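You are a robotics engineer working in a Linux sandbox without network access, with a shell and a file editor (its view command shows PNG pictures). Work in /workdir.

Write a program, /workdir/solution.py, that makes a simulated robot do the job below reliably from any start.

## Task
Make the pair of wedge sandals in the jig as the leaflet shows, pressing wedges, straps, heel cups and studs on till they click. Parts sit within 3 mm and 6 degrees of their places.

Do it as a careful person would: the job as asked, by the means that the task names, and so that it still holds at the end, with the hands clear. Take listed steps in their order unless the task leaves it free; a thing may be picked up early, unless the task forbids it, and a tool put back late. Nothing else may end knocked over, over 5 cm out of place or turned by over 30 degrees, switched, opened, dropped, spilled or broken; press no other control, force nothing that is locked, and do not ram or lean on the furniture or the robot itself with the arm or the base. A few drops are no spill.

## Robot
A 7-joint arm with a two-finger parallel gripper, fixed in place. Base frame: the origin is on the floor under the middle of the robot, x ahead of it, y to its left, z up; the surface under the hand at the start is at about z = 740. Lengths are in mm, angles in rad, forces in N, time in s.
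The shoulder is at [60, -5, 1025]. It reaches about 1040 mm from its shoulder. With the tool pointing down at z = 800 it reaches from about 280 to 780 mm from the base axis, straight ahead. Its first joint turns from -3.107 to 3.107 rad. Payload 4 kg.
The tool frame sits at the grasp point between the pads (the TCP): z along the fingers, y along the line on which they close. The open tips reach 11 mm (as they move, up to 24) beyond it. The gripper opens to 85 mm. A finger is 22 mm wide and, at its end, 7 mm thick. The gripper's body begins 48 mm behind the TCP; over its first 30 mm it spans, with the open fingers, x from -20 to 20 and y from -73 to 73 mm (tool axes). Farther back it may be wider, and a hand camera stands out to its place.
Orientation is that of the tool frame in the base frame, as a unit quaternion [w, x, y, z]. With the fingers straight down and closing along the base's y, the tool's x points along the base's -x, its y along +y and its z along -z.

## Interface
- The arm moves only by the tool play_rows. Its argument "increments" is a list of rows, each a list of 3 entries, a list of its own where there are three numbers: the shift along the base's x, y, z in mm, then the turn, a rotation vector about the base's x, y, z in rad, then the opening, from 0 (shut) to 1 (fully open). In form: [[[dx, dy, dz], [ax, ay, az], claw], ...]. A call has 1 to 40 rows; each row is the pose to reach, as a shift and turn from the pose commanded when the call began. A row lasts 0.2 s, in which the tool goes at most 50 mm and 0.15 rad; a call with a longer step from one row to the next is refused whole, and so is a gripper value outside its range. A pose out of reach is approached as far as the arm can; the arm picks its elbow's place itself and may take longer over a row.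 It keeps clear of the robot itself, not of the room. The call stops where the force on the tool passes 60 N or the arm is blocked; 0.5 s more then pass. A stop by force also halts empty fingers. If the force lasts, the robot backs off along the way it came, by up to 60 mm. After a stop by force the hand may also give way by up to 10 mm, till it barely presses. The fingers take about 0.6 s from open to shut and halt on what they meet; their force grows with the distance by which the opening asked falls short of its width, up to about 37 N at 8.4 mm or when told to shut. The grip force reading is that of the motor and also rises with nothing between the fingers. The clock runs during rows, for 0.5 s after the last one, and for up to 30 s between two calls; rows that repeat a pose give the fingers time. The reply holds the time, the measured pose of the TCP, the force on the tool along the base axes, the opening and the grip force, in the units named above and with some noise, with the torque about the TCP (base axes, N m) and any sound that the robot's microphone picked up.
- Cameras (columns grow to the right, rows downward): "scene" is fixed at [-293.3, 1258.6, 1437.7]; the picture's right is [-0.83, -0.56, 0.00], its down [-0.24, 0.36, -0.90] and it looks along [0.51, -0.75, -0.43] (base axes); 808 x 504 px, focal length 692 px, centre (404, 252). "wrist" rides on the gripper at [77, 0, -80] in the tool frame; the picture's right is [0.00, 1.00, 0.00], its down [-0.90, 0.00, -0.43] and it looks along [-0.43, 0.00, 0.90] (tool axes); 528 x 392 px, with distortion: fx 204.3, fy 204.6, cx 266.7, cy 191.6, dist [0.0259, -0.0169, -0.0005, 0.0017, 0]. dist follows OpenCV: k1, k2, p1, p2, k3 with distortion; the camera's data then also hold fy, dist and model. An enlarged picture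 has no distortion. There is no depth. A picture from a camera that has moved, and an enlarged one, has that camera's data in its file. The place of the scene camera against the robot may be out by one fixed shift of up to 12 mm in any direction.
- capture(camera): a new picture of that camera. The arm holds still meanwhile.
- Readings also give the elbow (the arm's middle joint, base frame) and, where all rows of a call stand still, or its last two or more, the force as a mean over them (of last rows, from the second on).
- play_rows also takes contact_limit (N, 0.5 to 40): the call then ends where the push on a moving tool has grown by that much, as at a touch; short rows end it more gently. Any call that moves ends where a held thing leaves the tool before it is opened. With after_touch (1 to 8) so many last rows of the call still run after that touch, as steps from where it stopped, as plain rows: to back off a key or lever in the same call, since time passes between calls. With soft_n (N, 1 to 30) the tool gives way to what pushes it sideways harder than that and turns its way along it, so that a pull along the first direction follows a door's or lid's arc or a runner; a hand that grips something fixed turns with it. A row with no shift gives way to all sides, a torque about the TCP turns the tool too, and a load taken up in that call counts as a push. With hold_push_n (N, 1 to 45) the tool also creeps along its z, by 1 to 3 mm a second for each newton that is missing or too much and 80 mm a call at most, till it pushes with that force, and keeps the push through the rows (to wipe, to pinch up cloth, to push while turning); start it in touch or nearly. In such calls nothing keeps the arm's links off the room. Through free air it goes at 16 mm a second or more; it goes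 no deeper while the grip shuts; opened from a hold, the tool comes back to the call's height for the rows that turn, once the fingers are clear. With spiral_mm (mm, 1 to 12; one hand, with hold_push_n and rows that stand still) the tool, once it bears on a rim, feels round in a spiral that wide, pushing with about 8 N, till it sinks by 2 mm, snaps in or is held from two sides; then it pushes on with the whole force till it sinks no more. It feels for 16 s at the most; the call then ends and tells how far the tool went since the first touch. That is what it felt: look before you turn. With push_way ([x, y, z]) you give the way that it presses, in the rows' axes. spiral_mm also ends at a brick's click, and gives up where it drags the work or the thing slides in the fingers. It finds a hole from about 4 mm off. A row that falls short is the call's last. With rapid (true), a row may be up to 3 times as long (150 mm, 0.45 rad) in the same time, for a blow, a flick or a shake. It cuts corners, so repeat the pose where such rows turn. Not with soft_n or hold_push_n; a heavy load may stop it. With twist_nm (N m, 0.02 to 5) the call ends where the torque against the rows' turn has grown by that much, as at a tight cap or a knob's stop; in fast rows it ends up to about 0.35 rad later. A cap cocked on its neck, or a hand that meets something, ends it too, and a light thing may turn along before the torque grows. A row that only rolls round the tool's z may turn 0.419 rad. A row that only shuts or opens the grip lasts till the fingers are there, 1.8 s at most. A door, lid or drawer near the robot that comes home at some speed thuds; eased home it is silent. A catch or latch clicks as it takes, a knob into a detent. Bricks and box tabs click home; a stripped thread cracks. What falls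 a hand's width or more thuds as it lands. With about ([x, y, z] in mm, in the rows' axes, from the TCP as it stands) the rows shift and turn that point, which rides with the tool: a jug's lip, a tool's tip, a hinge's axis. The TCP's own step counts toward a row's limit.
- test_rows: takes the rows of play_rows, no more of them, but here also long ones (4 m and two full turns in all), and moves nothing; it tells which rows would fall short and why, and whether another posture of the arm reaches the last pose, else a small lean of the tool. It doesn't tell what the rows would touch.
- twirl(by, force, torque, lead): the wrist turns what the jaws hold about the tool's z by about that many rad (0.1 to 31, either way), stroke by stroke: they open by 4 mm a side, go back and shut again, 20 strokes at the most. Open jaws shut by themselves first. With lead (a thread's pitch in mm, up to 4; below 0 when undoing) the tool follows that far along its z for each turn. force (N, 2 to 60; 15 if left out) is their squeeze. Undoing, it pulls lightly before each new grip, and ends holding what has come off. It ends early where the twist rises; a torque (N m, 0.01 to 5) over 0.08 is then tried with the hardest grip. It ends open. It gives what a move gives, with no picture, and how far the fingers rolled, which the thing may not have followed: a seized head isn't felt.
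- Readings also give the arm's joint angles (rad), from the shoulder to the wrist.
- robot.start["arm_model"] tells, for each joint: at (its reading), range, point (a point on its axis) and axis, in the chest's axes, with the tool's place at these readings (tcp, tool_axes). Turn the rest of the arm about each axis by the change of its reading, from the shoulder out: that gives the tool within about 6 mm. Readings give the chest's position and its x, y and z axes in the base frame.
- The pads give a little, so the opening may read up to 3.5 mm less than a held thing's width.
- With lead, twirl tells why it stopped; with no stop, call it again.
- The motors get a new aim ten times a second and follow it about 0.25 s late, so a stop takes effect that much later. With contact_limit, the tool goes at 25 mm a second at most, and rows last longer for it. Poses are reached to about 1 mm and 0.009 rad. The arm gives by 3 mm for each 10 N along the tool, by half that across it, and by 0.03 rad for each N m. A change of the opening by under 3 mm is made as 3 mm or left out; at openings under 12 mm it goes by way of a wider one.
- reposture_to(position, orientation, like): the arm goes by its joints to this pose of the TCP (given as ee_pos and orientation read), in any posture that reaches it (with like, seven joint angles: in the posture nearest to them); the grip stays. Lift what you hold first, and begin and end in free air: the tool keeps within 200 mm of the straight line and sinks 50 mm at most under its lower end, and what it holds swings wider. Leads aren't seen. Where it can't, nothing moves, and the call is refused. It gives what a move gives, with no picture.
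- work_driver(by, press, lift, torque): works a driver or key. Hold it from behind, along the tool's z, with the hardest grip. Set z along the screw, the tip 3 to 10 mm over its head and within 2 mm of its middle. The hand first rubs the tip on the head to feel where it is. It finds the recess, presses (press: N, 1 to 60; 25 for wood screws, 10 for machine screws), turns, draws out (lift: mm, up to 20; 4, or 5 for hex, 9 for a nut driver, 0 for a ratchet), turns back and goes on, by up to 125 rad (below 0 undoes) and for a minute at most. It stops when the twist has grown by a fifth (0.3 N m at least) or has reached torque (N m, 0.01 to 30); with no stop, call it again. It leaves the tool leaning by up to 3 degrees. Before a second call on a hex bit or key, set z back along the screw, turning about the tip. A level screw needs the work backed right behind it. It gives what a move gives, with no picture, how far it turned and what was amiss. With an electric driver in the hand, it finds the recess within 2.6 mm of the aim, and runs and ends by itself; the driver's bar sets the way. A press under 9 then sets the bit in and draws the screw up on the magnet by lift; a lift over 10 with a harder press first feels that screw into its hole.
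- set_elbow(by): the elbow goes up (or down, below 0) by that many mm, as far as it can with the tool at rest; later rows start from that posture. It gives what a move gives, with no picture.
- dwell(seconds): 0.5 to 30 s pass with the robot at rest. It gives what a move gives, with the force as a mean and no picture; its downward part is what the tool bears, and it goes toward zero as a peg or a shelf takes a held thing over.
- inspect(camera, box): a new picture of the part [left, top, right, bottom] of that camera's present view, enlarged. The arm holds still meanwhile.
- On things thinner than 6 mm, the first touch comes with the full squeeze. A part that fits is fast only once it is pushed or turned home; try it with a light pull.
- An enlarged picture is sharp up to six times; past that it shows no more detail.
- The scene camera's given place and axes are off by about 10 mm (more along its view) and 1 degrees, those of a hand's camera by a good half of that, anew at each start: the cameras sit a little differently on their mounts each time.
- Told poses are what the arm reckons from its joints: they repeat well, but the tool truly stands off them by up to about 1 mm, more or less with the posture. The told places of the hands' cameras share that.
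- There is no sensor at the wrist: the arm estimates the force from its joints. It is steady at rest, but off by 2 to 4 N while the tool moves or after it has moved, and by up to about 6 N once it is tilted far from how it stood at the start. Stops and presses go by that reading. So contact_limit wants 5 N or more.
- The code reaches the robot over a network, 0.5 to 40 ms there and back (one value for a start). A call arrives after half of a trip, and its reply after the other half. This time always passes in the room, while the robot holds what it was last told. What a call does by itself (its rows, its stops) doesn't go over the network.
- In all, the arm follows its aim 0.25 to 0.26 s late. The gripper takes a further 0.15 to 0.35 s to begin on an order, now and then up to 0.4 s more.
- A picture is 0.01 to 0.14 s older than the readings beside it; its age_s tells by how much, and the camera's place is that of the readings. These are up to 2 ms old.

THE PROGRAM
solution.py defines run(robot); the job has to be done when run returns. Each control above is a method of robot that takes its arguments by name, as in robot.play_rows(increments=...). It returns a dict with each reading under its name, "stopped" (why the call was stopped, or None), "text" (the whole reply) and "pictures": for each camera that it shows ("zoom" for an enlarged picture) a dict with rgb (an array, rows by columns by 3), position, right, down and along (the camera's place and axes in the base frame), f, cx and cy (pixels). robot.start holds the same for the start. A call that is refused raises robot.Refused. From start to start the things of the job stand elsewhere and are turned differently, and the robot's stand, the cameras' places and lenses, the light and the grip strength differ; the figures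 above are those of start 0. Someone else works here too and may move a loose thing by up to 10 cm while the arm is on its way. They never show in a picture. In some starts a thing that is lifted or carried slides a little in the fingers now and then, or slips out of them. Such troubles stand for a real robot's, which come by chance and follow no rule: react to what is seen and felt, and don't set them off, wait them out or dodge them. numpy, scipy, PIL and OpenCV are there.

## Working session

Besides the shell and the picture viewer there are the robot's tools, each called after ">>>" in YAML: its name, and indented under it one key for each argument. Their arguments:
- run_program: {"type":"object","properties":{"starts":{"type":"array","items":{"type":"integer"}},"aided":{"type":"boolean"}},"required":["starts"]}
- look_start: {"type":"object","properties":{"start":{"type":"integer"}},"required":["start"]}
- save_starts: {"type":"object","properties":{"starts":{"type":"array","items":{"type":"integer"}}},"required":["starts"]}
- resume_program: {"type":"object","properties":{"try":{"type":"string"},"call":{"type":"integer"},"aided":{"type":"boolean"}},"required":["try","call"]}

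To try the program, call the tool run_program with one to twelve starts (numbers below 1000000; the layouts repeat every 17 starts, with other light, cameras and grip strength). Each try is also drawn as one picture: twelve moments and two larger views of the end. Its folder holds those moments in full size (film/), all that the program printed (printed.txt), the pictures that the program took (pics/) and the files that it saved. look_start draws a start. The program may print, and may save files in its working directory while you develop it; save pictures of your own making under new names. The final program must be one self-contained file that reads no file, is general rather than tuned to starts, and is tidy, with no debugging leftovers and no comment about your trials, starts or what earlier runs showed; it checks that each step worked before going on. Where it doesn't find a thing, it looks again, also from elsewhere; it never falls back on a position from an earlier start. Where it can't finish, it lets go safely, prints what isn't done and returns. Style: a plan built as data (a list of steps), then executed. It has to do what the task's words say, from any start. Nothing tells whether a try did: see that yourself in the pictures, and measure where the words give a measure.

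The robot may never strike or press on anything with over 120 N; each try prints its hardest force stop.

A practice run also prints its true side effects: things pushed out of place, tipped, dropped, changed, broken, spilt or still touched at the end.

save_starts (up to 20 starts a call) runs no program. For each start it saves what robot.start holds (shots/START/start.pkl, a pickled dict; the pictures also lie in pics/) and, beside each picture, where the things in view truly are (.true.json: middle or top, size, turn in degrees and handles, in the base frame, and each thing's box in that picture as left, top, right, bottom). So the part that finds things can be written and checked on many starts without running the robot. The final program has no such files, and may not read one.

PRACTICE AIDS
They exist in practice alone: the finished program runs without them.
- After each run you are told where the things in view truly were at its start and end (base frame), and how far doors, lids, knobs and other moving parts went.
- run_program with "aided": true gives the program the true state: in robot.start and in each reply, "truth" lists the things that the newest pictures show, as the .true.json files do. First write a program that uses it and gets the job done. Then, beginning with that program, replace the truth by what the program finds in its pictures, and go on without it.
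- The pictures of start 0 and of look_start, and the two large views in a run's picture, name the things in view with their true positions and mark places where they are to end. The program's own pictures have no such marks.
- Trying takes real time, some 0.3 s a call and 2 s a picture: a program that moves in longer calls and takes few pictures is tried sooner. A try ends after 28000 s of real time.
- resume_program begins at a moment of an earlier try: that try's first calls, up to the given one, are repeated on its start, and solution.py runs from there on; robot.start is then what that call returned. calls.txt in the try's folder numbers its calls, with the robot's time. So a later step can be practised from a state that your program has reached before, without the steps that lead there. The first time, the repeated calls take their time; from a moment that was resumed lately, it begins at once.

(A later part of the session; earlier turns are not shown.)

```bash
cd /workdir && cat src/h_job.py
```

```text
# ----------------------------------------------------------------------------------- job

CALIBRATION_VIEWS = (0.5, np.pi / 2, 1.7), (0.45, np.pi, 0.2), (0.15, 0, -0.2), (0.5, -np.pi / 2, -1.7)
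SURVEY = [(x, 0) for x in range(520, -521, -260)] + [(x, 290) for x in range(-520, 521, 260)]
SEARCHES = (400, 0.9, 0.0), (280, -0.9, 0.0), (330, 2.2, 1.0)
FOLLOW_UPS = (330, None), (450, 1.5), (270, -1.5), (450, -1.5)
REVIEWS = (0, 0), (np.pi / 2, 1.6), (-np.pi / 2, -1.6), (np.pi, 0), (0.8, -1.6), (-0.8, 1.6)
ATTEMPTS = 8
SLIDES = [shift(z=z) @ turn(y=y) @ turn(z=swivel)
          for z in (0, 6) for y in np.linspace(-0.52, 0.52, 9) for swivel in (-0.14, 0, 0.14)]
TILTS = [shift(z=z) @ turn(x, y) for z in (3, 9, 16) for x in (-0.15, 0, 0.15) for y in (-0.15, 0, 0.15)]


def search_grid(distance):
    return [(x, y) for x in np.linspace(-560, 560, int(2200 / distance)) for y in np.linspace(-20, 330, int(1000 / distance))]


def jig_in(view, near, reach):
    """The jig as a camera sees it whose own pose may still be well off."""
    kind, evidence = KINDS["jig"], (2 * view.likeness("wood") - 1) * view.open
    jig = view.search(kind, view.guesses(kind, evidence, [*near, TABLE], reach), FREE)
    return jig if jig and jig.support > SURE else None


def calibrated(sightings, mount):
    """The camera's mount and the jig's pose that agree best with all sightings of the jig."""
    def errors(x):
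        jig, parts = sightings[0][1].pose @ nudge(x[6:]), [x[:6] / np.repeat([20, 0.05], 3)]
        parts.append(jig[:2, 2] / 0.0005)
        for tool, seen in sightings:
            pose = tool @ mount @ nudge(x[:6]) @ inverse(tool @ mount) @ seen.pose
            error = np.r_[pose[:3, 3] - jig[:3, 3], rotation_vector(pose @ inverse(jig))]
            spread = np.linalg.inv(seen.information) + np.diag(np.repeat([0.35, 0.0015], 3) ** 2)
            parts.append(np.linalg.solve(np.linalg.cholesky(spread), error))
        return np.concatenate(parts)

    best = least_squares(errors, np.zeros(12), x_scale=np.tile(np.repeat([1, 0.003], 3), 2))
    return mount @ nudge(best.x[:6]), sightings[0][1].pose @ nudge(best.x[6:]), abs(best.fun).max()


class Job:
    def __init__(self, robot):
        self.arm, self.scene, self.jig, self.grasp = Arm(robot), Scene(), None, None
        self.spurned, self.random = [], np.random.default_rng(0)

    def find_jig(self):
        """Looks from where the arm is, then all round, till the jig is seen."""
        arm = self.arm
        for bearing in (None, 0.0, 0.7, -0.7, 1.4, -1.4):
            if bearing is not None:
                arm.unwind(arm.viewpoint(apply(turn(z=bearing), [450, 0, TABLE]), 440))
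            jig = jig_in(arm.view(), arm.tool[:2, 3], 450)
            if jig:
                return jig
        raise Trouble("the jig is not to be seen")

    def calibrate(self):
        """Finds the jig's pose and the camera's true place on the hand from several views."""
        arm, jig, sightings = self.arm, self.find_jig(), []
        for n, (lean, lean_to, spin) in enumerate(CALIBRATION_VIEWS[::-1 if arm.joints[6] > 0 else 1]):
            poses = [arm.viewpoint(jig.centre, 330, lean * part, lean_to, spin) for part in (1, 0.7, 0.4, 0)]
            pose = first_reachable(poses)
            if n:
                arm.visit(pose, self.scene.terrain())
            else:
                arm.unwind(pose)
            seen = jig_in(arm.view(apply(jig.pose, 1.1 * jig.kind.corners)), jig.centre[:2], 70)
            if seen:
                sightings.append((arm.tool, seen))
        if len(sightings) < 3:
            raise Trouble("the camera could not be calibrated")
        arm.mount, pose, _ = calibrated(sightings, arm.mount)
        self.jig = Thing(jig.kind, pose)
        self.scene.fixed, self.scene.floor = [self.jig], pose[2, 3] - JIG_THICKNESS

    def look_at(self, target, distance=400, spin=None, lean_to=0.0, lost=None):
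        """Takes in what lies round a point of the table, from as steeply above as the arm can.

        Gives the parts of the sort `lost` that have turned up.
        """
        arm, terrain, target = self.arm, self.scene.terrain(), np.r_[target[:2], self.scene.floor]
        if spin is None:
            spin = wrap(heading(self.jig.pose) + np.pi / 2 - azimuth(target))
        for lean in (0.1, -0.1, 0.2, -0.2, 0.3, -0.3, 0.4, -0.4, 0.5, 0.6, 0.7, 0.8):
            pose = arm.viewpoint(target, distance, lean, lean_to, spin)
            if reachable(pose) and terrain.clearance(apply(pose, BODY_POINTS), 22) > 20:
                arm.visit(pose, terrain)
                field = level(rectangle(-0.6, 0.34, -0.6, 0.6), 1) * distance
                return self.scene.update(arm.view(apply(arm.tool @ shift(*arm.mount[:3, 3]), field)), lost)
        return []

    def survey(self):
        arm, target = self.arm, apply(self.jig.pose, [100, 400, 0])
        ahead = wrap(heading(self.jig.pose) + np.pi / 2 - azimuth(target))
        poses = [arm.viewpoint(target, distance, 0.7, ahead, ahead) for distance in (620, 590, 560, 530)]
        arm.visit(first_reachable(poses), self.scene.terrain())
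        self.scene.furnish(arm.view(), self.jig.pose)
        for x, y in SURVEY:
            self.look_at(apply(self.jig.pose, [x, y, 0]))

    def glance(self, thing):
        """Takes a close look at a thing and what lies round it, from where the hand is."""
        around = thing.centre + level(circle(thing.kind.radius + 35, 12), 0)
        self.scene.update(self.arm.view(np.vstack([around, around + 20 * UP])), suspect=thing)

    def face(self, thing, side):
        """Brings the camera close to a thing, with a free sight from as near to this side as may be."""
        arm, terrain = self.arm, self.scene.terrain()
        poses = np.array([arm.viewpoint(thing.centre, distance + thing.kind.radius, lean, lean_to, spin)
                          for distance in (160, 240) for lean in (0.1, 0.35, 0.6) for lean_to in YAWS
                          for spin in np.linspace(-2, 2, 5)])
        hand = placed(poses, np.vstack([BODY_POINTS, fingers(FINGER_POINTS, arm.opening)]))
        eyes = (poses @ arm.mount)[:, :3, 3]
        rays = np.linspace(thing.centre, eyes, 30, axis=1)[:, 3:]
        price = (10 * ~reachable(poses) + 20 * (terrain.clearance(hand, 22) < 15)
                 + (self.scene.terrain(thing).clearance(rays, 4) < 0)
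                 + np.linalg.norm(unit(eyes - thing.centre) - side, axis=1)
                 + [0.1 * apart(arm.tool, pose) + pose[2, 3] / 1000 for pose in poses])
        arm.visit(poses[np.argmin(price)], terrain)

    def examine(self, thing):
        """Looks closely at a thing from a new side. Tells whether it is there; if not, it is forgotten."""
        scene, sight = self.scene, (self.arm.tool @ self.arm.mount)[:3, 3] - thing.centre
        bearing = np.arctan2(sight[1], sight[0]) + self.random.uniform(1.5, 4.8)
        self.face(thing, apply(turn(z=bearing), [0.5, 0, 0.87]))
        self.glance(thing)
        near = scene.find(thing.kind, near=thing)
        scene.loose = [t for t in scene.loose if t not in near or t.credible]
        return any(t.credible for t in near)

    def tell_top(self, thing):
        """Finds out by its stitches which way up a heel cup stands. Tells whether it is one that stands."""
        if thing.kind is not KINDS["heel cup"] or abs(thing.pose[2, 2]) < 0.9 or not thing.credible:
            return False
        self.face(thing, unit(0.7 * UP - thing.pose[:3, 1]))
        view = self.arm.view(thing.kind.outline(thing.pose, 8))
        seen = self.scene.check(view, thing.kind, thing.pose, 3, thing)
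        if view.stitching(seen.pose @ CUP_OVERTURNED) > view.stitching(seen.pose) + 0.05:
            thing.pose = thing.pose @ CUP_OVERTURNED
        return True

    def seek(self, kind, *view):
        """Looks for a lost part. Tells whether it has turned up and a close look bears that out."""
        return any(self.examine(thing) for thing in self.look_at(*view, lost=kind))

    def follow_up(self):
        """Looks round the places from which things have gone, till they turn up."""
        for thing in list(self.scene.gone):
            for distance, spin in FOLLOW_UPS:
                if not self.scene.lacks(thing.kind) or self.seek(thing.kind, thing.centre, distance, spin):
                    break
        self.scene.gone = []

    def search(self, kind):
        """Looks all over the table for a sort of part, from nearer and from other sides each time."""
        for distance, spin, lean_to in SEARCHES:
            places = [apply(self.jig.pose, [x, y, 0]) for x, y in search_grid(distance)]
            while places:
                places.sort(key=lambda place: -np.linalg.norm(place - self.arm.tool[:3, 3]))
                if self.seek(kind, places.pop(), distance, spin, lean_to):
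                    return
        raise Missing(f"no {kind.name} is to be found")

    def base_of(self, step):
        return next(t for t in self.scene.fixed if t.kind is step.base)

    def seat_of(self, step):
        return self.base_of(step).pose @ step.seat

    def route(self, step):
        """A part that others sit on goes the way round in which their seats are given."""
        scene, kind = self.scene, step.kind
        turns = 1 if any(other.base is kind for other in PLAN) else None
        seats = [self.seat_of(step) @ symmetry for symmetry in kind.symmetries[:turns]]
        spots = scene.spots(self.jig.pose, kind, scene.terrain())
        return Route(kind, seats, spots, scene.terrain(*filter(scene.on_jig, scene.find(kind))))

    def approach(self, route):
        """Goes over the part that is best to take, till a look from there bears the plan out."""
        arm, scene, looked = self.arm, self.scene, []
        for _ in range(10):
            self.follow_up()
            if not scene.find(route.kind):
                self.search(route.kind)
            moves = {t: route.from_pose(t.pose, scene.level(t.kind, t.pose), scene.terrain(t), arm.tool, self.spurned)
                     for t in scene.find(route.kind)}
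            thing = min(moves, key=lambda t: moves[t].price - 4 * t.support - 40 * scene.on_jig(t) * t.support)
            grasp = moves[thing].grasp
            if not grasp or (thing in looked and not thing.credible):
                if not self.examine(thing):
                    scene.gone.append(thing)
                continue
            hover = shift(z=40 + thing.kind.radius / 2) @ thing.pose @ grasp.pose
            arm.opening = grasp.opening
            if thing in looked and close(hover, arm.tool, 15, 0.3):
                return thing, moves[thing]
            arm.travel(hover, scene.terrain())
            if looked.count(thing) > 1:
                return thing, moves[thing]
            self.glance(thing)
            near = [t for t in scene.find(route.kind) if np.linalg.norm(t.centre - thing.centre) < 15]
            looked += near + [t for t in near if self.tell_top(t)]
        raise Trouble(f"the {route.kind.name} can't be taken")

    def reach_for(self, thing, grasp):
        """Brings the open fingers round a part; where they have to go very low, they feel for the table."""
        arm, kind, goal = self.arm, thing.kind, thing.pose @ grasp.pose
        floor = self.scene.level(kind, thing.pose)
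        shut, opened = [apply(goal, fingers(FINGER_POINTS, width))[:, 2].min() - floor
                        for width in (grasp.width, grasp.opening)]
        arm.line(shift(z=min(kind.outline(thing.pose, 0)[:, 2].max() - floor - opened + 14, 50)) @ goal, 20)
        seen = self.scene.check(arm.view(kind.outline(thing.pose, 8)), kind, thing.pose, 3, thing)
        if seen.seen > 0.3 and (seen.support < LIKELY / 2 or np.linalg.norm(seen.centre - thing.centre) > 4):
            self.spurned.append(goal)
            raise Trouble("the part has moved")
        touched = arm.lower(shift(z=-opened - 4) @ goal, 7) if shut < 2.5 else arm.lower(goal, 1)
        if touched and arm.tool[2, 3] - goal[2, 3] > max(4.5 - opened, 2):
            self.spurned.append(goal)
            raise Trouble("the fingers met something")
        if shut < 2.5:
            arm.line(shift(z=(arm.tool[2, 3] - goal[2, 3] + opened) * touched) @ goal)

    def pick(self, thing, move):
        """Takes a part: hard where it is to be seated, more gently where it is soft or only turned over."""
        arm, kind, self.grasp, width = self.arm, thing.kind, move.grasp, move.grasp.width
        self.reach_for(thing, move.grasp)
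        squeezed = kind.give * width if kind.give else width if move.seats else 6
        arm.take(thing, width - squeezed if width > 25 else 0)
        self.scene.loose.remove(thing)
        if not arm.holding or not -5 - kind.give * width < arm.width - width < 5:
            arm.held_width = np.inf
            self.spurned.append(thing.pose @ move.grasp.pose)
            raise Trouble("the grip missed")
        arm.line(shift(z=25) @ arm.aim, 10)

    def check_load(self, points=()):
        """Measures how the part sits in the fingers. Gives the picture, which also holds the points."""
        arm, kind = self.arm, self.arm.load.kind
        pose = arm.tool @ arm.load.pose
        view = arm.view(np.vstack([kind.outline(pose, 8), *points]))
        share = 1 - kind.give if arm.width < 20 else min((arm.width - 0.6) / self.grasp.width, 1)
        shape = kind.squeezed(inverse(arm.load.pose), share if kind.give and share < 0.975 else 1)
        pads = arm.tool @ shift(z=fingertip(arm.width) - 6)
        held = view.follow(shape, pose, [pads @ slide @ inverse(pads) @ pose for slide in SLIDES])
        if held.support < LIKELY or not arm.holding:
            raise Trouble(f"the {kind.name} is not seen in the hand")
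        arm.load = Thing(kind, inverse(arm.tool) @ held.pose, held.support)
        return view

    def carry(self, step, route):
        """Takes the part over its seat, or over a resting place if the grip does not do for that."""
        arm, checked = self.arm, False
        for _ in range(5):
            if not arm.holding:
                raise Trouble("the part slipped out")
            move = route.from_hand(self.grasp, arm.load, arm.tool)
            hover = shift(z=step.entry * move.seats + 18) @ move.goal @ move.grasp.pose
            if checked and close(hover, arm.tool, 15, 0.3):
                return move
            arm.travel(hover, self.scene.terrain())
            checked = self.check_load()
        raise Trouble("the part does not keep its place in the hand")

    def release(self):
        arm = self.arm
        thing, arm.load = Thing(arm.load.kind, arm.tool @ arm.load.pose), None
        arm.grip(self.grasp.opening)
        top = apply(thing.pose, thing.kind.corners)[:, 2].max()
        arm.line(shift(z=max(top - arm.tool[2, 3], 0) + 45) @ arm.aim, 15)
        return thing

    def rest(self, move):
        """Sets the part down on the table."""
        arm, goal = self.arm, move.goal @ move.grasp.pose
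        arm.line(shift(z=12) @ goal, 20)
        arm.lower(shift(z=-4) @ goal, 7)
        thing = self.release()
        thing.pose = thing.kind.resting(thing.pose, self.scene.floor)
        self.scene.loose.append(thing)

    def correction(self, view, step, part):
        """How the seat lies in this picture, as against where it was thought to be."""
        base = self.base_of(step)
        screens = self.scene.screens(view, base.kind, base.pose, base) + [part.triangles]
        seen = view.fit(base.kind, base.pose, LEVEL, 2.5, screens)
        return seen.pose @ inverse(base.pose) if seen.support > LIKELY else np.eye(4)

    def aim(self, step, move):
        """Lines the part up just over its seat. Tells the tool's pose that would have it seated.

        Tells nothing if the part has shifted so far in the fingers that the move has to be planned anew.
        """
        arm, seat = self.arm, move.goal
        goal = planned = seat @ move.grasp.pose
        for _ in range(4):
            arm.line(shift(z=step.entry + 6) @ goal, 10)
            view = self.check_load([step.kind.outline(shift(z=-10) @ seat, 0.3 * step.kind.radius)])
            held = Thing(step.kind, arm.tool @ arm.load.pose)
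            before, goal = goal, self.correction(view, step, held) @ seat @ inverse(arm.load.pose)
            if not close(planned, goal, 6, 0.1):
                return None
            if close(before, goal, 1.5, 0.03):
                break
        arm.line(shift(z=step.entry + 3) @ goal, 1.5)
        return goal

    def insert(self, step, move):
        """Lets the part down into its seat, feeling for the way in where it catches. Tells whether it let go."""
        arm, home = self.arm, self.aim(step, move)
        if home is None:
            return False
        arm.sounds.clear()
        arm.lower(shift(z=-3) @ home, step.entry + 6)
        flush, sank = home[2, 3] + (2.5 if step.clicks else 0.8), np.inf
        while sank > 1.5 and arm.tool[2, 3] > flush and arm.holding and not arm.clicked:
            sank = arm.push(10)
        if arm.tool[2, 3] > home[2, 3] + 3.5 and arm.holding and not arm.clicked:
            arm.push(10, spiral_mm=2)
        is_in = arm.tool[2, 3] < home[2, 3] + 3.5
        if is_in and step.clicks and arm.holding and not arm.clicked:
            arm.push(np.clip(0.55 * arm.squeeze, 8, 20))
        if arm.force[2] > 6:
            arm.push(3)
        if is_in or arm.clicked or not arm.holding:
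            self.release()
            return True
        arm.line(shift(z=step.entry + 10) @ arm.aim, 5)
        return False

    def press(self, step, seat):
        """Pushes a part home with the fingertips, harder and harder till it clicks."""
        arm, press = self.arm, step.kind.press
        goals = [seat @ symmetry @ shift(*press.point) @ turn(z=quarter) @ DOWN @ shift(z=-fingertip(press.opening))
                 for symmetry in step.kind.symmetries for quarter in (np.pi / 2, -np.pi / 2)]
        goal = min(goals, key=lambda goal: difference(goal, arm.tool)[1] + 9 * ~reachable(goal))
        arm.opening = press.opening
        arm.travel(shift(z=40) @ goal, self.scene.terrain())
        arm.lower(shift(z=-3) @ goal, 8)
        for force in (24, 28, 32, 36, 40, 45) if step.clicks else (10,):
            if not arm.clicked:
                arm.push(force)
        arm.push(3)
        arm.opening = 70
        arm.line(shift(z=50) @ arm.aim, 15)

    def observe(self, step, seat):
        """The part as it lies at its seat."""
        kind = step.kind
        view = self.arm.view(kind.outline(seat, 16))
        centre = shift(*apply(seat, kind.centre))
        askew = [centre @ tilt @ inverse(centre) @ seat for tilt in TILTS]
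        screens = self.scene.screens(view, kind, seat)
        part = view.follow(kind, seat, askew, screens)
        return part if view.filling(part, screens) > FILLED / 2 else Thing(kind, seat, 0.0)

    def settle(self, step, seat):
        """Makes sure that the part is home: by its click if it has one, and by its looks."""
        arm, scene = self.arm, self.scene
        for tries in range(3):
            part = self.observe(step, seat)
            off = step.kind.offset(seat, part.pose) if part.support > LIKELY else np.inf
            if arm.clicked if step.clicks else off < 2.5:
                error = inverse(seat) @ part.pose if off < 2.5 else np.eye(4)
                scene.fixed.append(Thing(step.kind, seat @ shift(*error[:2, 3]) @ turn(z=heading(error))))
                return
            if off == np.inf:
                arm.visit(arm.viewpoint(part.centre, 200, 0.3, 0, 1.2 * tries - 0.6), scene.terrain())
            elif off < 6:
                scene.loose.append(part)
                self.press(step, seat)
                scene.loose.remove(part)
        (scene.loose if part.support > LIKELY else scene.gone).append(part)
        raise Trouble("the part is not home")

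    def fetch_and_seat(self, step):
        route = self.route(step)
        for _ in range(7):
            if not self.arm.load:
                self.pick(*self.approach(route))
            move = self.carry(step, route)
            if not move.seats:
                self.rest(move)
            elif self.insert(step, move):
                return self.settle(step, move.goal)
        raise Trouble("the part does not go in")

    def set_down(self):
        """Puts what is in the hand on a free place of the table, as nearly at rest as the arm can."""
        arm, scene, load = self.arm, self.scene, self.arm.load
        terrain = scene.terrain()
        rest = frame(load.kind.resting(arm.tool @ load.pose, scene.floor)[:3, :3])
        goals = [load.kind.standing(turn(z=yaw) @ rest, spot) @ inverse(load.pose)
                 for spot in scene.spots(self.jig.pose, load.kind, terrain) for yaw in YAWS]
        goal = min(goals, key=lambda goal: apart(arm.tool, goal) + 9 * ~reachable(goal), default=arm.aim)
        arm.travel(shift(z=35) @ goal, terrain)
        arm.lower(shift(z=-10) @ goal, 15)
        scene.gone.append(self.release())

    def withdraw(self):
        """Gets the hand empty and clear of the work."""
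        arm, scene = self.arm, self.scene
        if arm.load and not arm.holding:
            scene.gone.append(Thing(arm.load.kind, arm.tool @ arm.load.pose))
            arm.load = None
            arm.grip(self.grasp.opening)
        try:
            arm.line(shift(z=max(scene.floor + 170 - arm.tool[2, 3], 10)) @ arm.aim, 15)
        except FellShort:
            arm.unwind(arm.viewpoint(self.jig.centre, 400))
        if arm.holding:
            self.set_down()
        arm.opening = 70

    def recover(self, step, hopeful):
        """Withdraws and looks at where things went wrong.

        If hopeful, it first sees whether the part has come to lie in its seat, and tells so.
        """
        arm, scene, seat = self.arm, self.scene, self.seat_of(step)
        place, centre = arm.tool[:3, 3].copy(), apply(seat, step.kind.centre)
        self.withdraw()
        if hopeful and np.linalg.norm((place - centre)[:2]) < step.kind.radius + 40:
            arm.visit(first_reachable([arm.viewpoint(centre, 130 + step.kind.radius, lean) for lean in (0, 0.2, -0.2)]),
                      scene.terrain())
            part = self.observe(step, seat)
            if part.support > LIKELY and step.kind.offset(seat, part.pose) < 6:
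                scene.loose = [t for t in scene.loose if t.kind is not step.kind or not overlap(t, part)]
                scene.gone = [t for t in scene.gone if t.kind is not step.kind]
                return True
        if not scene.gone:
            self.look_at(place + 40 * unit(place * [1, 1, 0]), 330)
        self.follow_up()
        return False

    def do(self, step):
        """Takes one step of the plan; after any trouble it takes it up anew.

        A part that is found lying in its seat gets one more press; if that fails, it is taken out again.
        """
        self.arm.sounds.clear()
        pressed = False
        for attempt in range(ATTEMPTS):
            try:
                pressed = attempt > 0 and self.recover(step, not pressed)
                return self.settle(step, self.seat_of(step)) if pressed else self.fetch_and_seat(step)
            except Missing:
                raise
            except Trouble as trouble:
                print(f"{step.title}: {trouble}")
        raise Trouble(f"the {step.title} would not go on")

    def review(self):
        """Looks at the finished pair from several sides. Tells the steps whose parts are not in place."""
        arm, scene = self.arm, self.scene
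        amiss = {step.title: thing for step, thing in zip(PLAN, scene.fixed[-len(PLAN):])}
        for lean_to, spin in REVIEWS:
            pose = arm.viewpoint(self.jig.centre + 45 * UP, 270, 0.45, lean_to, spin)
            if amiss and reachable(pose):
                arm.visit(pose, scene.terrain())
                view = arm.view(np.vstack([apply(t.pose, t.kind.corners) for t in amiss.values()]))
                for title, thing in list(amiss.items()):
                    screens = scene.screens(view, thing.kind, thing.pose, thing)
                    seen = view.fit(thing.kind, thing.pose, LEVEL, 2.5, screens)
                    enough = POOR if view.filling(seen, screens) > FILLED else LIKELY
                    if seen.support > enough and thing.kind.offset(thing.pose, seen.pose) < 3:
                        del amiss[title]
        return [step for step in PLAN if step.title in amiss]


def run(robot):
    job, undone = Job(robot), list(PLAN)
    try:
        job.calibrate()
        job.survey()
        while undone:
            job.do(undone[0])
            undone.pop(0)
        undone = job.review()
    except (Trouble, robot.Refused) as trouble:
        print(f"Stopped: {trouble}")
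        with suppress(Trouble, robot.Refused):
            job.withdraw()
    print("Not done: " + ", ".join(step.title for step in undone) if undone else "Both sandals are made.")
```

```bash
cd /workdir && cat src/d_vision.py src/e_scene.py | head -c 29500
```

```text
# -------------------------------------------------------------------------------- vision

CONTRASTS = np.array([[1 / 3, 0.9, 0], [1 / 3, -0.9, -0.9], [1 / 3, 0, 0.9]], np.float32) / 120
TINTS = np.array([[1, -0.5, 1 / 3], [0, 1, 1 / 3], [-1, -0.5, 1 / 3]], np.float32)
COLOURS = {  # ranges of warmth, greenness and brightness, as logs against the blue table
    "table": ((-0.12, 0.14), (-0.06, 0.05), (-0.9, 0.45)),
    "black": ((0.3, 0.55), (-0.07, 0.04), (-1.3, -0.35)),
    "pale": ((0.3, 0.61), (-0.05, 0.07), (-0.45, 1.2)),
    "wood": ((0.76, 1.12), (-0.02, 0.1), (-0.8, 0.7)),
    "brown": ((0.94, 1.8), (-0.09, 0.06), (-1.3, 0.12)),
    "red": ((0.75, 2.2), (-1.1, -0.27), (-1.6, 0.1)),
    "pink": ((0.6, 1.0), (-0.42, -0.17), (-0.5, 0.7)),
    "brass": ((0.6, 2.0), (0.13, 0.4), (-1.2, 0.9)),
}
LIT_FACES = np.array([  # the tints of table, white, cream, wood, brown, red, pink and brass in full light
    (0, 0, 0), (0.46, 0.01, 0.7), (0.59, 0.03, 0.55), (0.83, 0.05, 0.4), (1.1, 0, 0.05),
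    (1.25, -0.48, -0.2), (0.73, -0.25, 0.41), (1.3, 0.24, 0.2)])
TELLING_COLOURS = "pink", "brass"  # only one sort of part has each
SURE, LIKELY, POOR, FILLED = 0.7, 0.5, 0.35, 0.52
COLOUR_BLUR = np.array([0.1, 0.04, 0.2], np.float32)
FREE = np.array([8, 8, 8, 0.3, 0.3, 0.3])
LEVEL = np.array([3, 3, 2, 0.004, 0.004, 0.03])
FLAT = np.array([8, 8, 0.3, 0.003, 0.003, 0.3])


def table_tint(rgb):
    """The tint of the table, which is the bluest large thing in sight."""
    rgb = cv2.blur(rgb, (5, 5))
    tint = np.log(rgb[rgb[..., 0] < 240] + 6.0) @ TINTS
    tint = tint[tint[:, 2] > np.median(tint[:, 2]) - 0.3]
    return np.median(tint[tint[:, 0] < np.percentile(tint[:, 0], 12)], 0)


def tints(rgb, blue):
    """The tint of each pixel. Overexposed channels are filled in from the likeliest lit face."""
    logs, burnt = np.log(rgb + 6), (rgb > 249).any(2)
    seen, lost = logs[burnt][:, None], rgb[burnt][:, None] > 249
    faces = (LIT_FACES + blue) @ np.linalg.inv(TINTS)
    excess = seen - faces
    light = np.maximum((excess * ~lost).sum(2) / ((~lost).sum(2) + 0.2),
                       np.where(lost, excess, -np.inf).max(2))
    best = np.argmin((~lost * (excess - light[..., None]) ** 2).sum(2) + 0.2 * light ** 2, 1)
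    filled = faces[best] + light[np.arange(len(best)), best, None]
    logs[burnt] = np.where(lost[:, 0], filled, seen[:, 0])
    return logs @ TINTS


def paint(shape, triangles):
    """The mask of those triangles, given in pixels, that face the viewer."""
    mask = np.zeros(shape, np.uint8)
    a, b = triangles[:, 1] - triangles[:, 0], triangles[:, 2] - triangles[:, 0]
    facing = triangles[a[:, 0] * b[:, 1] < a[:, 1] * b[:, 0]]
    for triangle in np.round(facing * 8).astype(np.int32):
        cv2.fillConvexPoly(mask, triangle, 1, cv2.LINE_8, 3)
    return mask


def grown(mask, by):
    size = 2 * int(round(by)) + 1
    return cv2.dilate(mask, cv2.getStructuringElement(cv2.MORPH_ELLIPSE, (size, size)))


def hidden(points, triangles):
    """Which points lie behind any of the triangles, all in the camera's frame."""
    rays = (points[:, :2] / points[:, 2:]).astype(np.float32)
    triangles = triangles[triangles[..., 2].min(1) > 10]
    flat = (triangles[..., :2] / triangles[..., 2:]).astype(np.float32)
    low, high = flat.min(1), flat.max(1)
    keep = (low < rays.max(0)).all(1) & (high > rays.min(0)).all(1)
    keep[keep] = np.linalg.det(triangles[keep]) < -1e-3
    triangles, low, high = triangles[keep], low[keep], high[keep]
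    u, v = rays[:, :1], rays[:, 1:]
    i, k = np.nonzero((u > low[:, 0]) & (u < high[:, 0]) & (v > low[:, 1]) & (v < high[:, 1]))
    shares = np.einsum("ni,nij->nj", points[i], np.linalg.inv(triangles)[k])
    behind = np.zeros(len(points), bool)
    behind[i[(shares >= 0).all(1) & (shares.sum(1) > 1.0003)]] = True
    return behind


class Thing:
    """Something at a pose. support: the share of its edges that a picture bore out."""

    def __init__(self, kind, pose, support=1.0, seen=1.0, information=None):
        self.kind, self.pose = kind, pose
        self.support, self.seen, self.information = support, seen, information

    @property
    def centre(self):
        return apply(self.pose, self.kind.centre)

    @property
    def triangles(self):
        return apply(self.pose, self.kind.mesh.triangles)

    @property
    def credible(self):
        return self.support > (POOR if self.kind.colour in TELLING_COLOURS else LIKELY)


def best_first(things):
    return sorted(things, key=lambda thing: -thing.support)


class View:
    """A picture without distortion, its camera's pose and the fingers in front of it."""

    def __init__(self, picture, pose, fingers, blue):
        self.pose, self.fingers, self.f = pose, fingers, picture["f"]
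        self.middle = np.array([picture["cx"], picture["cy"]]) - 0.5
        rgb = cv2.GaussianBlur(picture["rgb"].astype(np.float32), (0, 0), 0.7)
        self.shape, self.contrast = rgb.shape[:2], rgb @ CONTRASTS
        tint = tints(rgb, blue)
        self.open = grown(self.silhouette(fingers), self.f / 60) == 0
        table = (abs(tint - blue) < [0.12, 0.06, 0.8]).all(2) & self.open
        self.blue = np.median(tint[table], 0) if table.mean() > 0.04 else blue
        self.tint, self.likenesses = tint - self.blue, {}

    def pixels(self, points):
        local = apply(inverse(self.pose), points)
        return local[..., :2] / np.maximum(local[..., 2:], 1) * self.f + self.middle

    def inside(self, pixels, margin=3):
        return ((pixels > margin) & (pixels < np.array(self.shape[::-1]) - 1 - margin)).all(-1)

    def on_level(self, pixels, z):
        rays = level((pixels - self.middle) / self.f, 1) @ self.pose[:3, :3].T
        return self.pose[:3, 3] + rays * (z - self.pose[2, 3]) / np.minimum(rays[:, 2:], -0.1)

    def grain(self, point):
        """The size of a pixel at this point."""
        return max(apply(inverse(self.pose), point)[2], 30) / self.f

    def area(self, pixels, z):
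        return len(pixels) and len(pixels) * self.grain(self.on_level(pixels, z).mean(0)) ** 2

    def silhouette(self, triangles):
        ahead = apply(inverse(self.pose), triangles)[..., 2].min(1) > 10
        return paint(self.shape, self.pixels(triangles[ahead]))

    def likeness(self, colour):
        if colour not in self.likenesses:
            low, high = np.array(COLOURS[colour], np.float32).T
            excess = (self.tint - np.clip(self.tint, low, high)) / COLOUR_BLUR
            self.likenesses[colour] = np.exp(-(excess ** 2).sum(2)).astype(np.float32)
        return self.likenesses[colour]

    def table_top(self):
        """The mask of the table with all that is on it."""
        table = cv2.erode((self.likeness("table") > 0.7).astype(np.uint8), np.ones((5, 5)))
        if table.any():
            cv2.fillConvexPoly(table, cv2.convexHull(cv2.findNonZero(table)), 1)
        return self.open & (table > 0)

    def edges(self, kind, pose, screens):
        """Points along the edges that should show, with their directions, in the thing's frame.

        Also tells for each which way is outward, if it is on the outline, and what share
        of the edges is neither out of the picture nor behind the screens.
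        """
        eye = apply(inverse(pose), self.pose[:3, 3])
        start, end, one, other = kind.mesh.edges.transpose(1, 0, 2)
        front, front_too = [(normal * (eye - start)).sum(1) > 0 for normal in (one, other)]
        crease = ((one * other).sum(1) < 0.35) | (abs((one - other) @ pose[2, :3]) > 0.5)
        shown = np.flatnonzero((front != front_too) | (front & crease))
        length = np.linalg.norm(np.cross((end - start)[shown], unit(eye - start[shown])), axis=1)
        run = np.cumsum(length)
        spacing = max(3 * self.grain(apply(pose, kind.centre)), run[-1] / 700)
        at = np.arange(spacing / 2, run[-1], spacing)
        k = np.searchsorted(run, at)
        i = shown[k]
        points = end[i] + (start - end)[i] * ((run[k] - at) / length[k])[:, None]
        outward = (one + other)[i] * ((front != front_too) & other.any(1))[i, None]
        local = inverse(self.pose) @ pose
        own = ~hidden(apply(local, points), apply(local, kind.mesh.triangles))
        covered = hidden(apply(local, points), apply(inverse(self.pose), np.vstack([self.fingers, *screens])))
        keep = own & ~covered & self.inside(self.pixels(apply(pose, points)))
        return points[keep], unit(end - start)[i][keep], outward[keep], keep.sum() / max(own.sum(), 1)

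    def nearest_edges(self, pixels, across, reach):
        """How far along `across` each pixel is from an edge in the picture, and how sure that is."""
        steps = np.arange(-np.ceil(reach) - 1.5, np.ceil(reach) + 1.6, 0.5)
        sideways = np.array([-1.3, 0, 1.3])[:, None, None, None] * (across[:, ::-1] * [1, -1])[:, None]
        grid = (pixels[:, None] + across[:, None] * steps[:, None] + sideways).astype(np.float32)
        left, centre, right = [cv2.remap(self.contrast, lane, None, cv2.INTER_LINEAR,
                                         borderMode=cv2.BORDER_REPLICATE) for lane in grid]
        profile = (left + centre + right) / 3
        slope = np.linalg.norm(profile[:, 2:] - profile[:, :-2], axis=2)
        peaks = (slope[:, 1:-1] >= slope[:, 2:]) & (slope[:, 1:-1] > slope[:, :-2])
        best = np.argmax(peaks * np.sqrt(slope[:, 1:-1]) * np.exp(-(steps[2:-2] / reach) ** 2), 1)
        row = np.arange(len(best))
        before, peak, after = (slope[row, best + k] for k in range(3))
        offset = steps[best + 2] + 0.25 * (before - after) / np.minimum(before - 2 * peak + after, -1e-6)
        askew = np.linalg.norm((left - right)[row, best + 2], axis=1) / 2.6
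        return offset, peaks[row, best] * np.clip((peak - 1.2 * askew - 0.008) / 0.025, 0, 1)

    def fit(self, kind, guess, spread, reach, screens=()):
        """The thing as the edges show it, at most about `reach` mm from the guess.

        spread: how far it may be shifted along and turned about the base's axes.
        """
        pose, moved, camera = guess, np.zeros(7), self.pose
        grain = self.grain(apply(guess, kind.centre))
        prior = np.diag(1 / np.r_[spread, 0.25 * grain] ** 2)
        finest = max(0.4, 1.5 * grain)
        for step, span in enumerate([*np.geomspace(max(reach, finest), finest, 6), finest]):
            if step % 3 == 0:
                points, directions, outward, seen = self.edges(kind, pose, screens)
                if len(points) < 8:
                    return Thing(kind, guess, 0, seen)
            world = apply(pose, points)
            pixels = self.pixels(world)
            along = unit(self.pixels(apply(pose, points + 0.1 * directions)) - pixels)
            across = along[:, ::-1] * [1, -1]
            offset, sure = self.nearest_edges(pixels, across, max(span / grain, 2))
            found = (pixels + across * offset[:, None] - self.middle) / self.f
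            planes = unit(np.c_[across, -(across * found).sum(1)]) @ camera[:3, :3].T
            centre = apply(pose, kind.centre)
            swelling = np.sign((planes * (outward @ pose[:3, :3].T)).sum(1))
            error = ((world - camera[:3, 3]) * planes).sum(1) + swelling * moved[6]
            jacobian = np.c_[planes, np.cross(world - centre, planes), swelling]
            scale = 0.45 * span
            weight = sure / (1 + (error / scale) ** 2) ** 2 / (2 * scale) ** 2
            information = jacobian.T @ (jacobian * weight[:, None]) + prior
            change = -np.linalg.solve(information, jacobian.T @ (weight * error) + prior @ moved)
            moved += change
            pose = shift(*centre) @ nudge(change[:6]) @ shift(*-centre) @ pose
        support = np.mean(sure * np.exp(-(error / (0.6 * finest)) ** 2))
        return Thing(kind, pose, support, seen, np.linalg.inv(np.linalg.inv(information)[:6, :6]))

    def refine(self, kind, guess, spread, reach, screens=()):
        """Fits again and again, each time with less reach."""
        thing = self.fit(kind, guess, spread, reach, screens)
        return self.refine(kind, thing.pose, spread, reach / 2.2, screens) if reach > 2.9 else thing

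    def follow(self, kind, guess, others, screens=()):
        """Fits a thing near the guess or, where that is clearly better, near one of the other poses."""
        near = self.refine(kind, guess, FREE, 4, screens)
        if near.support >= SURE:
            return near
        rough = best_first(self.fit(kind, pose, FREE, 6, screens) for pose in others)
        far = max((self.refine(kind, thing.pose, FREE, 3, screens) for thing in rough[:4]),
                  key=lambda thing: thing.support * thing.seen ** 0.2)
        return far if far.support > near.support + 0.06 else near

    def stitching(self, pose):
        """How clearly the light stitches of a heel cup at this pose show on its back."""
        rows = self.pixels(apply(pose, STITCHES + np.linspace(-3, 3, 13)[:, None, None] * UP))
        light = cv2.remap(self.contrast, rows.astype(np.float32), None, cv2.INTER_LINEAR)[..., 0].mean(1)
        return (light[3:-3] / np.maximum(light[:-6], light[6:]).clip(0.01)).max()

    def filling(self, thing, screens=()):
        """What share of the thing's visible area has its colour."""
        local, kind = inverse(self.pose), thing.kind
        points = apply(thing.pose, kind.points[::1 + len(kind.points) // 3000])
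        points = points[spaced(self.pixels(points), kind.radius / 12 / self.grain(thing.centre))]
        covered = hidden(apply(local, points), apply(local, np.vstack([self.fingers, *screens])))
        pixels = self.pixels(points)
        u, v = np.round(pixels[self.inside(pixels, 0) & ~covered]).astype(int).T
        return grown(self.likeness(kind.colour), 1)[v, u].mean() if len(u) else 0.0

    def guesses(self, kind, evidence, spot, reach, tilts=()):
        """Poses of rest near the spot, best first, by how well the silhouette covers the evidence."""
        cell, eye = max(0.8, kind.radius / 32), self.pose[:3, 3]

        def shadow(points):
            return (eye + (points - eye) * (eye[2] - spot[2]) / np.maximum(eye[2] - points[..., 2:], 40))[..., :2]

        found = []
        for down in [*kind.downs, *tilts]:
            poses = [kind.standing(rest, spot) for rest in kind.facings(down, 0.17 / (1 + (kind.radius > 80)))]
            centre = apply(poses[0], kind.centre)
            shapes = (shadow(np.array([apply(pose, kind.mesh.triangles) for pose in poses])) - shadow(centre)) / cell
            half, slack = int(min(abs(shapes).max(), 90)) + 4, int(reach / cell) + 1
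            steps = np.arange(-half - slack, half + slack + 1) * cell
            grid = np.dstack([*np.meshgrid(steps, -steps) + shadow(centre)[:, None, None], 0 * steps + 0 * steps[:, None] + spot[2]])
            patch = cv2.remap(evidence, self.pixels(grid).astype(np.float32), None, cv2.INTER_LINEAR)
            for pose, shape in zip(poses, shapes):
                body = paint((2 * half + 1,) * 2, shape * [1, -1] + half)
                ring = grown(body, 3) - body
                kernel = (0.65 * body / body.sum() - 0.35 * ring / ring.sum()).astype(np.float32)
                _, score, _, (u, v) = cv2.minMaxLoc(cv2.matchTemplate(patch, kernel, cv2.TM_CCORR))
                by = np.array([u - slack, slack - v]) * cell * (eye[2] - centre[2]) / (eye[2] - spot[2])
                found.append((score, shift(*by) @ pose))
        return sorted(found, key=lambda item: -item[0])

    def search(self, kind, guesses, spread):
        """The best fit of a large thing to some rough guesses, if one is good."""
        fits = [self.refine(kind, pose, 2 * spread, 28) for _, pose in distinct(kind, guesses)]
        return next((t for t in best_first(fits) if t.support > LIKELY and t.seen > 0.4), None)

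# --------------------------------------------------------------------------------- scene

TABLE = 740.0


class Terrain:
    """The height of everything on the table, widened by several margins."""

    MARGINS = 1, 4, 8, 22

    def __init__(self, things, floor):
        points = np.vstack([[[0, 0, floor]]] + [apply(t.pose, t.kind.points) for t in things])
        self.floor, self.origin = floor, points[:, :2].min(0) - 30
        cells = np.round(points[:, :2] - self.origin).astype(int)
        heights = np.full(cells.max(0) + 30, floor, np.float32)
        np.maximum.at(heights, tuple(cells.T), points[:, 2].astype(np.float32))
        self.heights = {}
        for margin, by in zip(self.MARGINS, np.diff(self.MARGINS, prepend=0)):
            square = np.ones((2 * by + 1,) * 2, np.uint8)
            heights = self.heights[margin] = grown(heights, by) if 1 < by < 5 else cv2.dilate(heights, square)

    def clearance(self, points, margin):
        """How far the points are above the terrain, at the least, along their last but one axis."""
        heights = self.heights[margin]
        cells = np.clip((points[..., :2] - self.origin + 0.5).astype(int), 0, np.array(heights.shape) - 1)
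        return (points[..., 2] - heights[cells[..., 0], cells[..., 1]]).min(-1)

    def lift(self, swept):
        """By how much to raise each step of a motion so that it passes well clear: up once, then down."""
        lift = np.maximum(15 - self.clearance(swept, 22), self.floor + 55 - swept[..., 2].min(1)).clip(0)
        lift = ndimage.maximum_filter1d(lift, 5)
        return np.minimum(np.maximum.accumulate(lift), np.maximum.accumulate(lift[::-1])[::-1])


@cache
def relief(kind):
    return Terrain([Thing(kind, np.eye(4))], -1000.0)


def depth_in(thing, points):
    """How far each point lies under the top of a solid thing."""
    return -relief(thing.kind).clearance(apply(inverse(thing.pose), points)[..., None, :], 1)


class Scene:
    """What is known to be on the table: loose things, and the jig with what sits in it.

    gone: the things that are no longer where they were seen. upset: the sorts that may have tipped over.
    """

    def __init__(self):
        self.loose, self.fixed, self.gone, self.upset, self.floor = [], [], [], set(), TABLE

    def terrain(self, *without):
        return Terrain([t for t in self.loose + self.fixed if t not in without], self.floor)

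    def level(self, kind, pose):
        """The height of what most of a part lies on: the table, a board or a sole."""
        points = apply(pose, kind.points[::1 + len(kind.points) // 200])
        below = [t for t in self.loose + self.fixed if t.kind.solid and t.kind is not kind and t.kind not in FURNITURE]
        heights = [points[:, 2] + depth_in(t, points) for t in below if kind.pinches]
        return float(np.median(np.max([np.full(len(points), self.floor)] + heights, 0)))

    def on_jig(self, thing):
        return abs(apply(inverse(self.fixed[0].pose), thing.centre)[:2]).max() < 135

    def find(self, kind, near=None):
        return [t for t in self.loose if t.kind is kind
                and (near is None or np.linalg.norm(t.centre - near.centre) < kind.radius + 15)]

    def spent(self, kind):
        """Whether all parts of a sort are seated, so that none can lie loose."""
        return 0 < NEEDED[kind] <= sum(t.kind is kind for t in self.fixed)

    def lacks(self, kind):
        """Whether fewer parts of a sort are known for sure than the pair takes."""
        return sum(t.kind is kind and t.support >= SURE for t in self.loose + self.fixed) < NEEDED[kind]

    def spots(self, jig, kind, terrain):
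        """Free places beside the jig to rest a part: the roomiest on either side."""
        ring = np.vstack([level(circle(r, 40), terrain.floor + 0.5) for r in np.arange(0, kind.radius + 120, 15)])
        found = []
        for side in (-1, 1):
            places = apply(jig, [(side * x, y, -JIG_THICKNESS) for x in range(210, 520, 20) for y in range(-60, 61, 20)])
            places[:, 2] = terrain.floor
            blocked = terrain.clearance((places * [1, 1, 0])[:, None, None] + ring[:, None], 8) < 0
            room = np.where(blocked, np.linalg.norm(ring[:, :2], axis=1), kind.radius + 120).min(1) - kind.radius
            best = np.argmax(room - 0.25 * abs(np.linalg.norm((places - SHOULDER)[:, :2], axis=1) - 560))
            found += [places[best]] if room[best] > 0 else []
        return found

    def screens(self, view, kind, pose, without=None):
        """The triangles of the things that may stand before something at this pose."""
        eye, centre = view.pose[:3, 3], apply(pose, kind.centre)
        sight = unit(centre - eye)
        return [t.triangles for t in self.loose + self.fixed if t is not without
                and np.linalg.norm(np.cross(t.centre - eye, sight)) < t.kind.radius + kind.radius]

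    def grounded(self, view, kind, pose):
        """The pose of rest that the camera sees in the same direction as this one."""
        centre, rest = apply(pose, kind.centre), kind.resting(pose, self.level(kind, pose))
        sight, rise = centre - view.pose[:3, 3], apply(rest, kind.centre)[2] - centre[2]
        return shift(*sight[:2] * rise / min(sight[2], -50)) @ rest

    def check(self, view, kind, guess, reach, without=None):
        """Fits a guess to the view: at rest or, if that is clearly better, propped up in any way.

        A tiny thing that may have fallen looks much the same however it lies, so all ways are tried.
        The support is nil where the colour is not there.
        """
        screens, guesses = self.screens(view, kind, guess, without), [guess]
        if kind.tiny and kind in self.upset:
            guesses += [shift(*apply(guess, kind.centre)) @ rest @ shift(*-kind.centre)
                        for down in [*kind.downs, *kind.falls] for rest in kind.facings(down, 0.5)]
        thing = best_first(view.refine(kind, self.grounded(view, kind, pose), FLAT, reach, screens)
                           for pose in guesses)[0]
        if kind.pinches and not (kind.tiny and thing.support > LIKELY):
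            free = view.refine(kind, guess, FREE, reach, screens)
            sunk = apply(free.pose, kind.corners)[:, 2].min() < self.floor - 3
            if not sunk and free.support > thing.support + 0.04:
                rest = kind.resting(free.pose, self.level(kind, free.pose))
                thing, free.pose = free, rest if mismatch(kind, rest, free.pose) < 2.6 else free.pose
        if view.filling(thing, screens) < (FILLED if thing.support < SURE else FILLED / 2):
            thing.support = 0.0
        return thing

    def furnish(self, view, jig):
        """Finds the leaflet and the shoe box behind the jig, which the hand has to keep clear of."""
        evidence = (1 - 2 * view.likeness("table")) * view.table_top()
        for kind in FURNITURE:
            guesses = [(score, pose) for x in range(-600, 601, 200)
                       for score, pose in view.guesses(kind, evidence, apply(jig, [x, 430, -JIG_THICKNESS]), 130)
                       if any(abs(heading(inverse(jig) @ pose @ s)) < 0.7 for s in kind.symmetries)]
            thing = view.search(kind, sorted(guesses, key=lambda item: -item[0]), FLAT)
            if thing:
                self.fixed.append(thing)
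                evidence = evidence * (1 - view.silhouette(thing.triangles))

    def update(self, view, lost=None, suspect=None):
        """Follows the known things in the view, drops those that are gone and adds new ones.

        The suspect, like all that fit poorly, has to hold out against other readings of the picture.
        Gives the parts of the sort `lost` that have turned up.
        """
        doubted = []
        self.upset.add(lost)
        for thing in list(self.loose):
            if view.inside(view.pixels(apply(thing.pose, thing.kind.corners))).mean() < 0.5:
                continue
            again = self.check(view, thing.kind, thing.pose, 3, thing)
            if again.seen < max(0.5, thing.seen - 0.3):
                continue
            if again.support < SURE:
                reach = 7 if thing.kind.pinches else 20
                again = best_first([again, self.check(view, thing.kind, thing.pose, reach, thing)])[0]
            if again.support >= LIKELY:
                thing.pose, thing.seen = again.pose, again.seen
            thing.support = 0.0 if self.spent(thing.kind) else again.support
            if thing.support < (SURE if thing.kind.pinches else POOR) or thing is suspect:
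                self.loose.remove(thing)
                doubted.append(thing)
        found = self.discover(view)

        def turned_up():
            return [t for t in found if t.kind is lost
                    and not any(t.kind is old.kind and overlap(t, old) for old in doubted)]

        if lost and not turned_up():
            found += self.hunt(view, lost)
        for thing in doubted:
            rivals = [t for t in self.loose if t.kind.pinches and overlap(t, thing)]
            if thing.support > POOR and all(t.support < thing.support + 0.03 for t in rivals):
                self.loose = [t for t in self.loose if t not in rivals] + [thing]
            elif not any(t.kind is thing.kind for t in found):
                (self.gone if thing.kind.pinches else self.loose).append(thing)
        found = [t for t in found if t in self.loose]
        return turned_up()

    def discover(self, view):
        """Explains patches of colour that no known thing covers, the largest kinds first."""
        table_top = view.table_top()
        masks, found = {t: grown(view.silhouette(t.triangles), 2) > 0 for t in self.loose + self.fixed}, []
        kinds = sorted((k for k in LOOSE_KINDS if not self.spent(k)), key=lambda kind: -kind.area)
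        for colour, large in dict.fromkeys((k.colour, k.radius > 140) for k in kinds):
            failed = np.zeros(view.shape, bool)
            while True:
                known = [mask for t, mask in masks.items() if colour == "wood" or not is_board(t.kind)]
                free = table_top & ~np.any([np.zeros(view.shape, bool)] + known, 0)
                wanted = [k for k in kinds if (k.colour, k.radius > 140) == (colour, large)
                          and (k.pinches or not any(t.kind is k for t in masks))]
                patch = largest_patch(free & ~failed & (view.likeness(colour) > 0.5))
                pixels = np.argwhere(patch)[:, ::-1]
                wanted = [k for k in wanted if view.area(pixels, self.floor) > 0.3 * k.area]
                if not wanted:
                    break
                evidence = (2 * grown(view.likeness(colour), 1) - 1) * free
                new = self.explain(view, wanted, pixels, evidence)
                masks.update({t: grown(view.silhouette(t.triangles), 2) > 0 for t in new})
                self.loose += new
                found += new
                if not any((masks[t] & patch).any() for t in new):
                    failed |= patch
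        return found

    def explain(self, view, kinds, pixels, evidence):
        """The thing that fits best to a patch of colour, if any fits."""
        guesses = []
        for kind in kinds:
            ground = view.on_level(pixels, self.floor + min(kind.radius / 4, 12))[:, :2]
            spot, extent = [*(ground.min(0) + ground.max(0)) / 2, self.floor], np.ptp(ground, axis=0).max()
            tilts = kind.falls if kind in self.upset else []
            ranked = view.guesses(kind, evidence, spot, max(0.5 * kind.radius, (extent - kind.radius) / 2), tilts)
            centre = apply(ranked[0][1], kind.centre)[:2]
            if np.linalg.norm(centre - spot[:2]) > 15:
                ranked = view.guesses(kind, evidence, [*centre, self.floor], 0.4 * kind.radius, tilts)
            guesses += [(score, kind, pose) for score, pose in distinct(kind, ranked, 4 + len(tilts))]
        best = max(score for score, _, _ in guesses)
        rough = [view.fit(kind, pose, FLAT, 3 + kind.radius / 15, self.screens(view, kind, pose))
                 for score, kind, pose in guesses if score > max(0.2, best - 0.25)]
        rough = best_first(t for t in rough if t.support > 0.15)[:3]
        things = [self.check(view, t.kind, t.pose, 3 + t.kind.radius / 25) for t in rough]
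        things = [t for t in things if t.seen > (0.55 if t.kind.pinches else 0.3)]
        return self.best_of(t for t in things if t.credible)

    def best_of(self, things):
        """The best of the things that there is room for, as a list of one or none."""
        for thing in best_first(things):
            if not any(overlap(thing, other) for other in self.loose + self.fixed):
                return [thing]
        return []

    def hunt(self, view, kind):
        """Looks for a part that has fallen: turned in any way, and also on top of other things."""
        free = np.ones(view.shape, bool)
        for thing in sorted(self.fixed + self.loose, key=lambda t: t.pose[2, 3] if t.kind.pinches else 0):
            alike = thing.kind.colour == kind.colour
            free[grown(view.silhouette(thing.triangles), 2 * alike) > 0] = not alike
        free &= view.table_top()
        evidence = (2 * grown(view.likeness(kind.colour), 1) - 1) * free
        left, things = free & (view.likeness(kind.colour) > 0.5), []
        for _ in range(4):
            patch = left & largest_patch(grown(left.astype(np.uint8), 2) > 0)
            pixels, left = np.argwhere(patch)[:, ::-1], left & ~patch
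            if view.area(pixels, self.floor) < 0.15 * kind.area:
                break
            for z in self.floor + np.array([0, 25, 55]):
          
```

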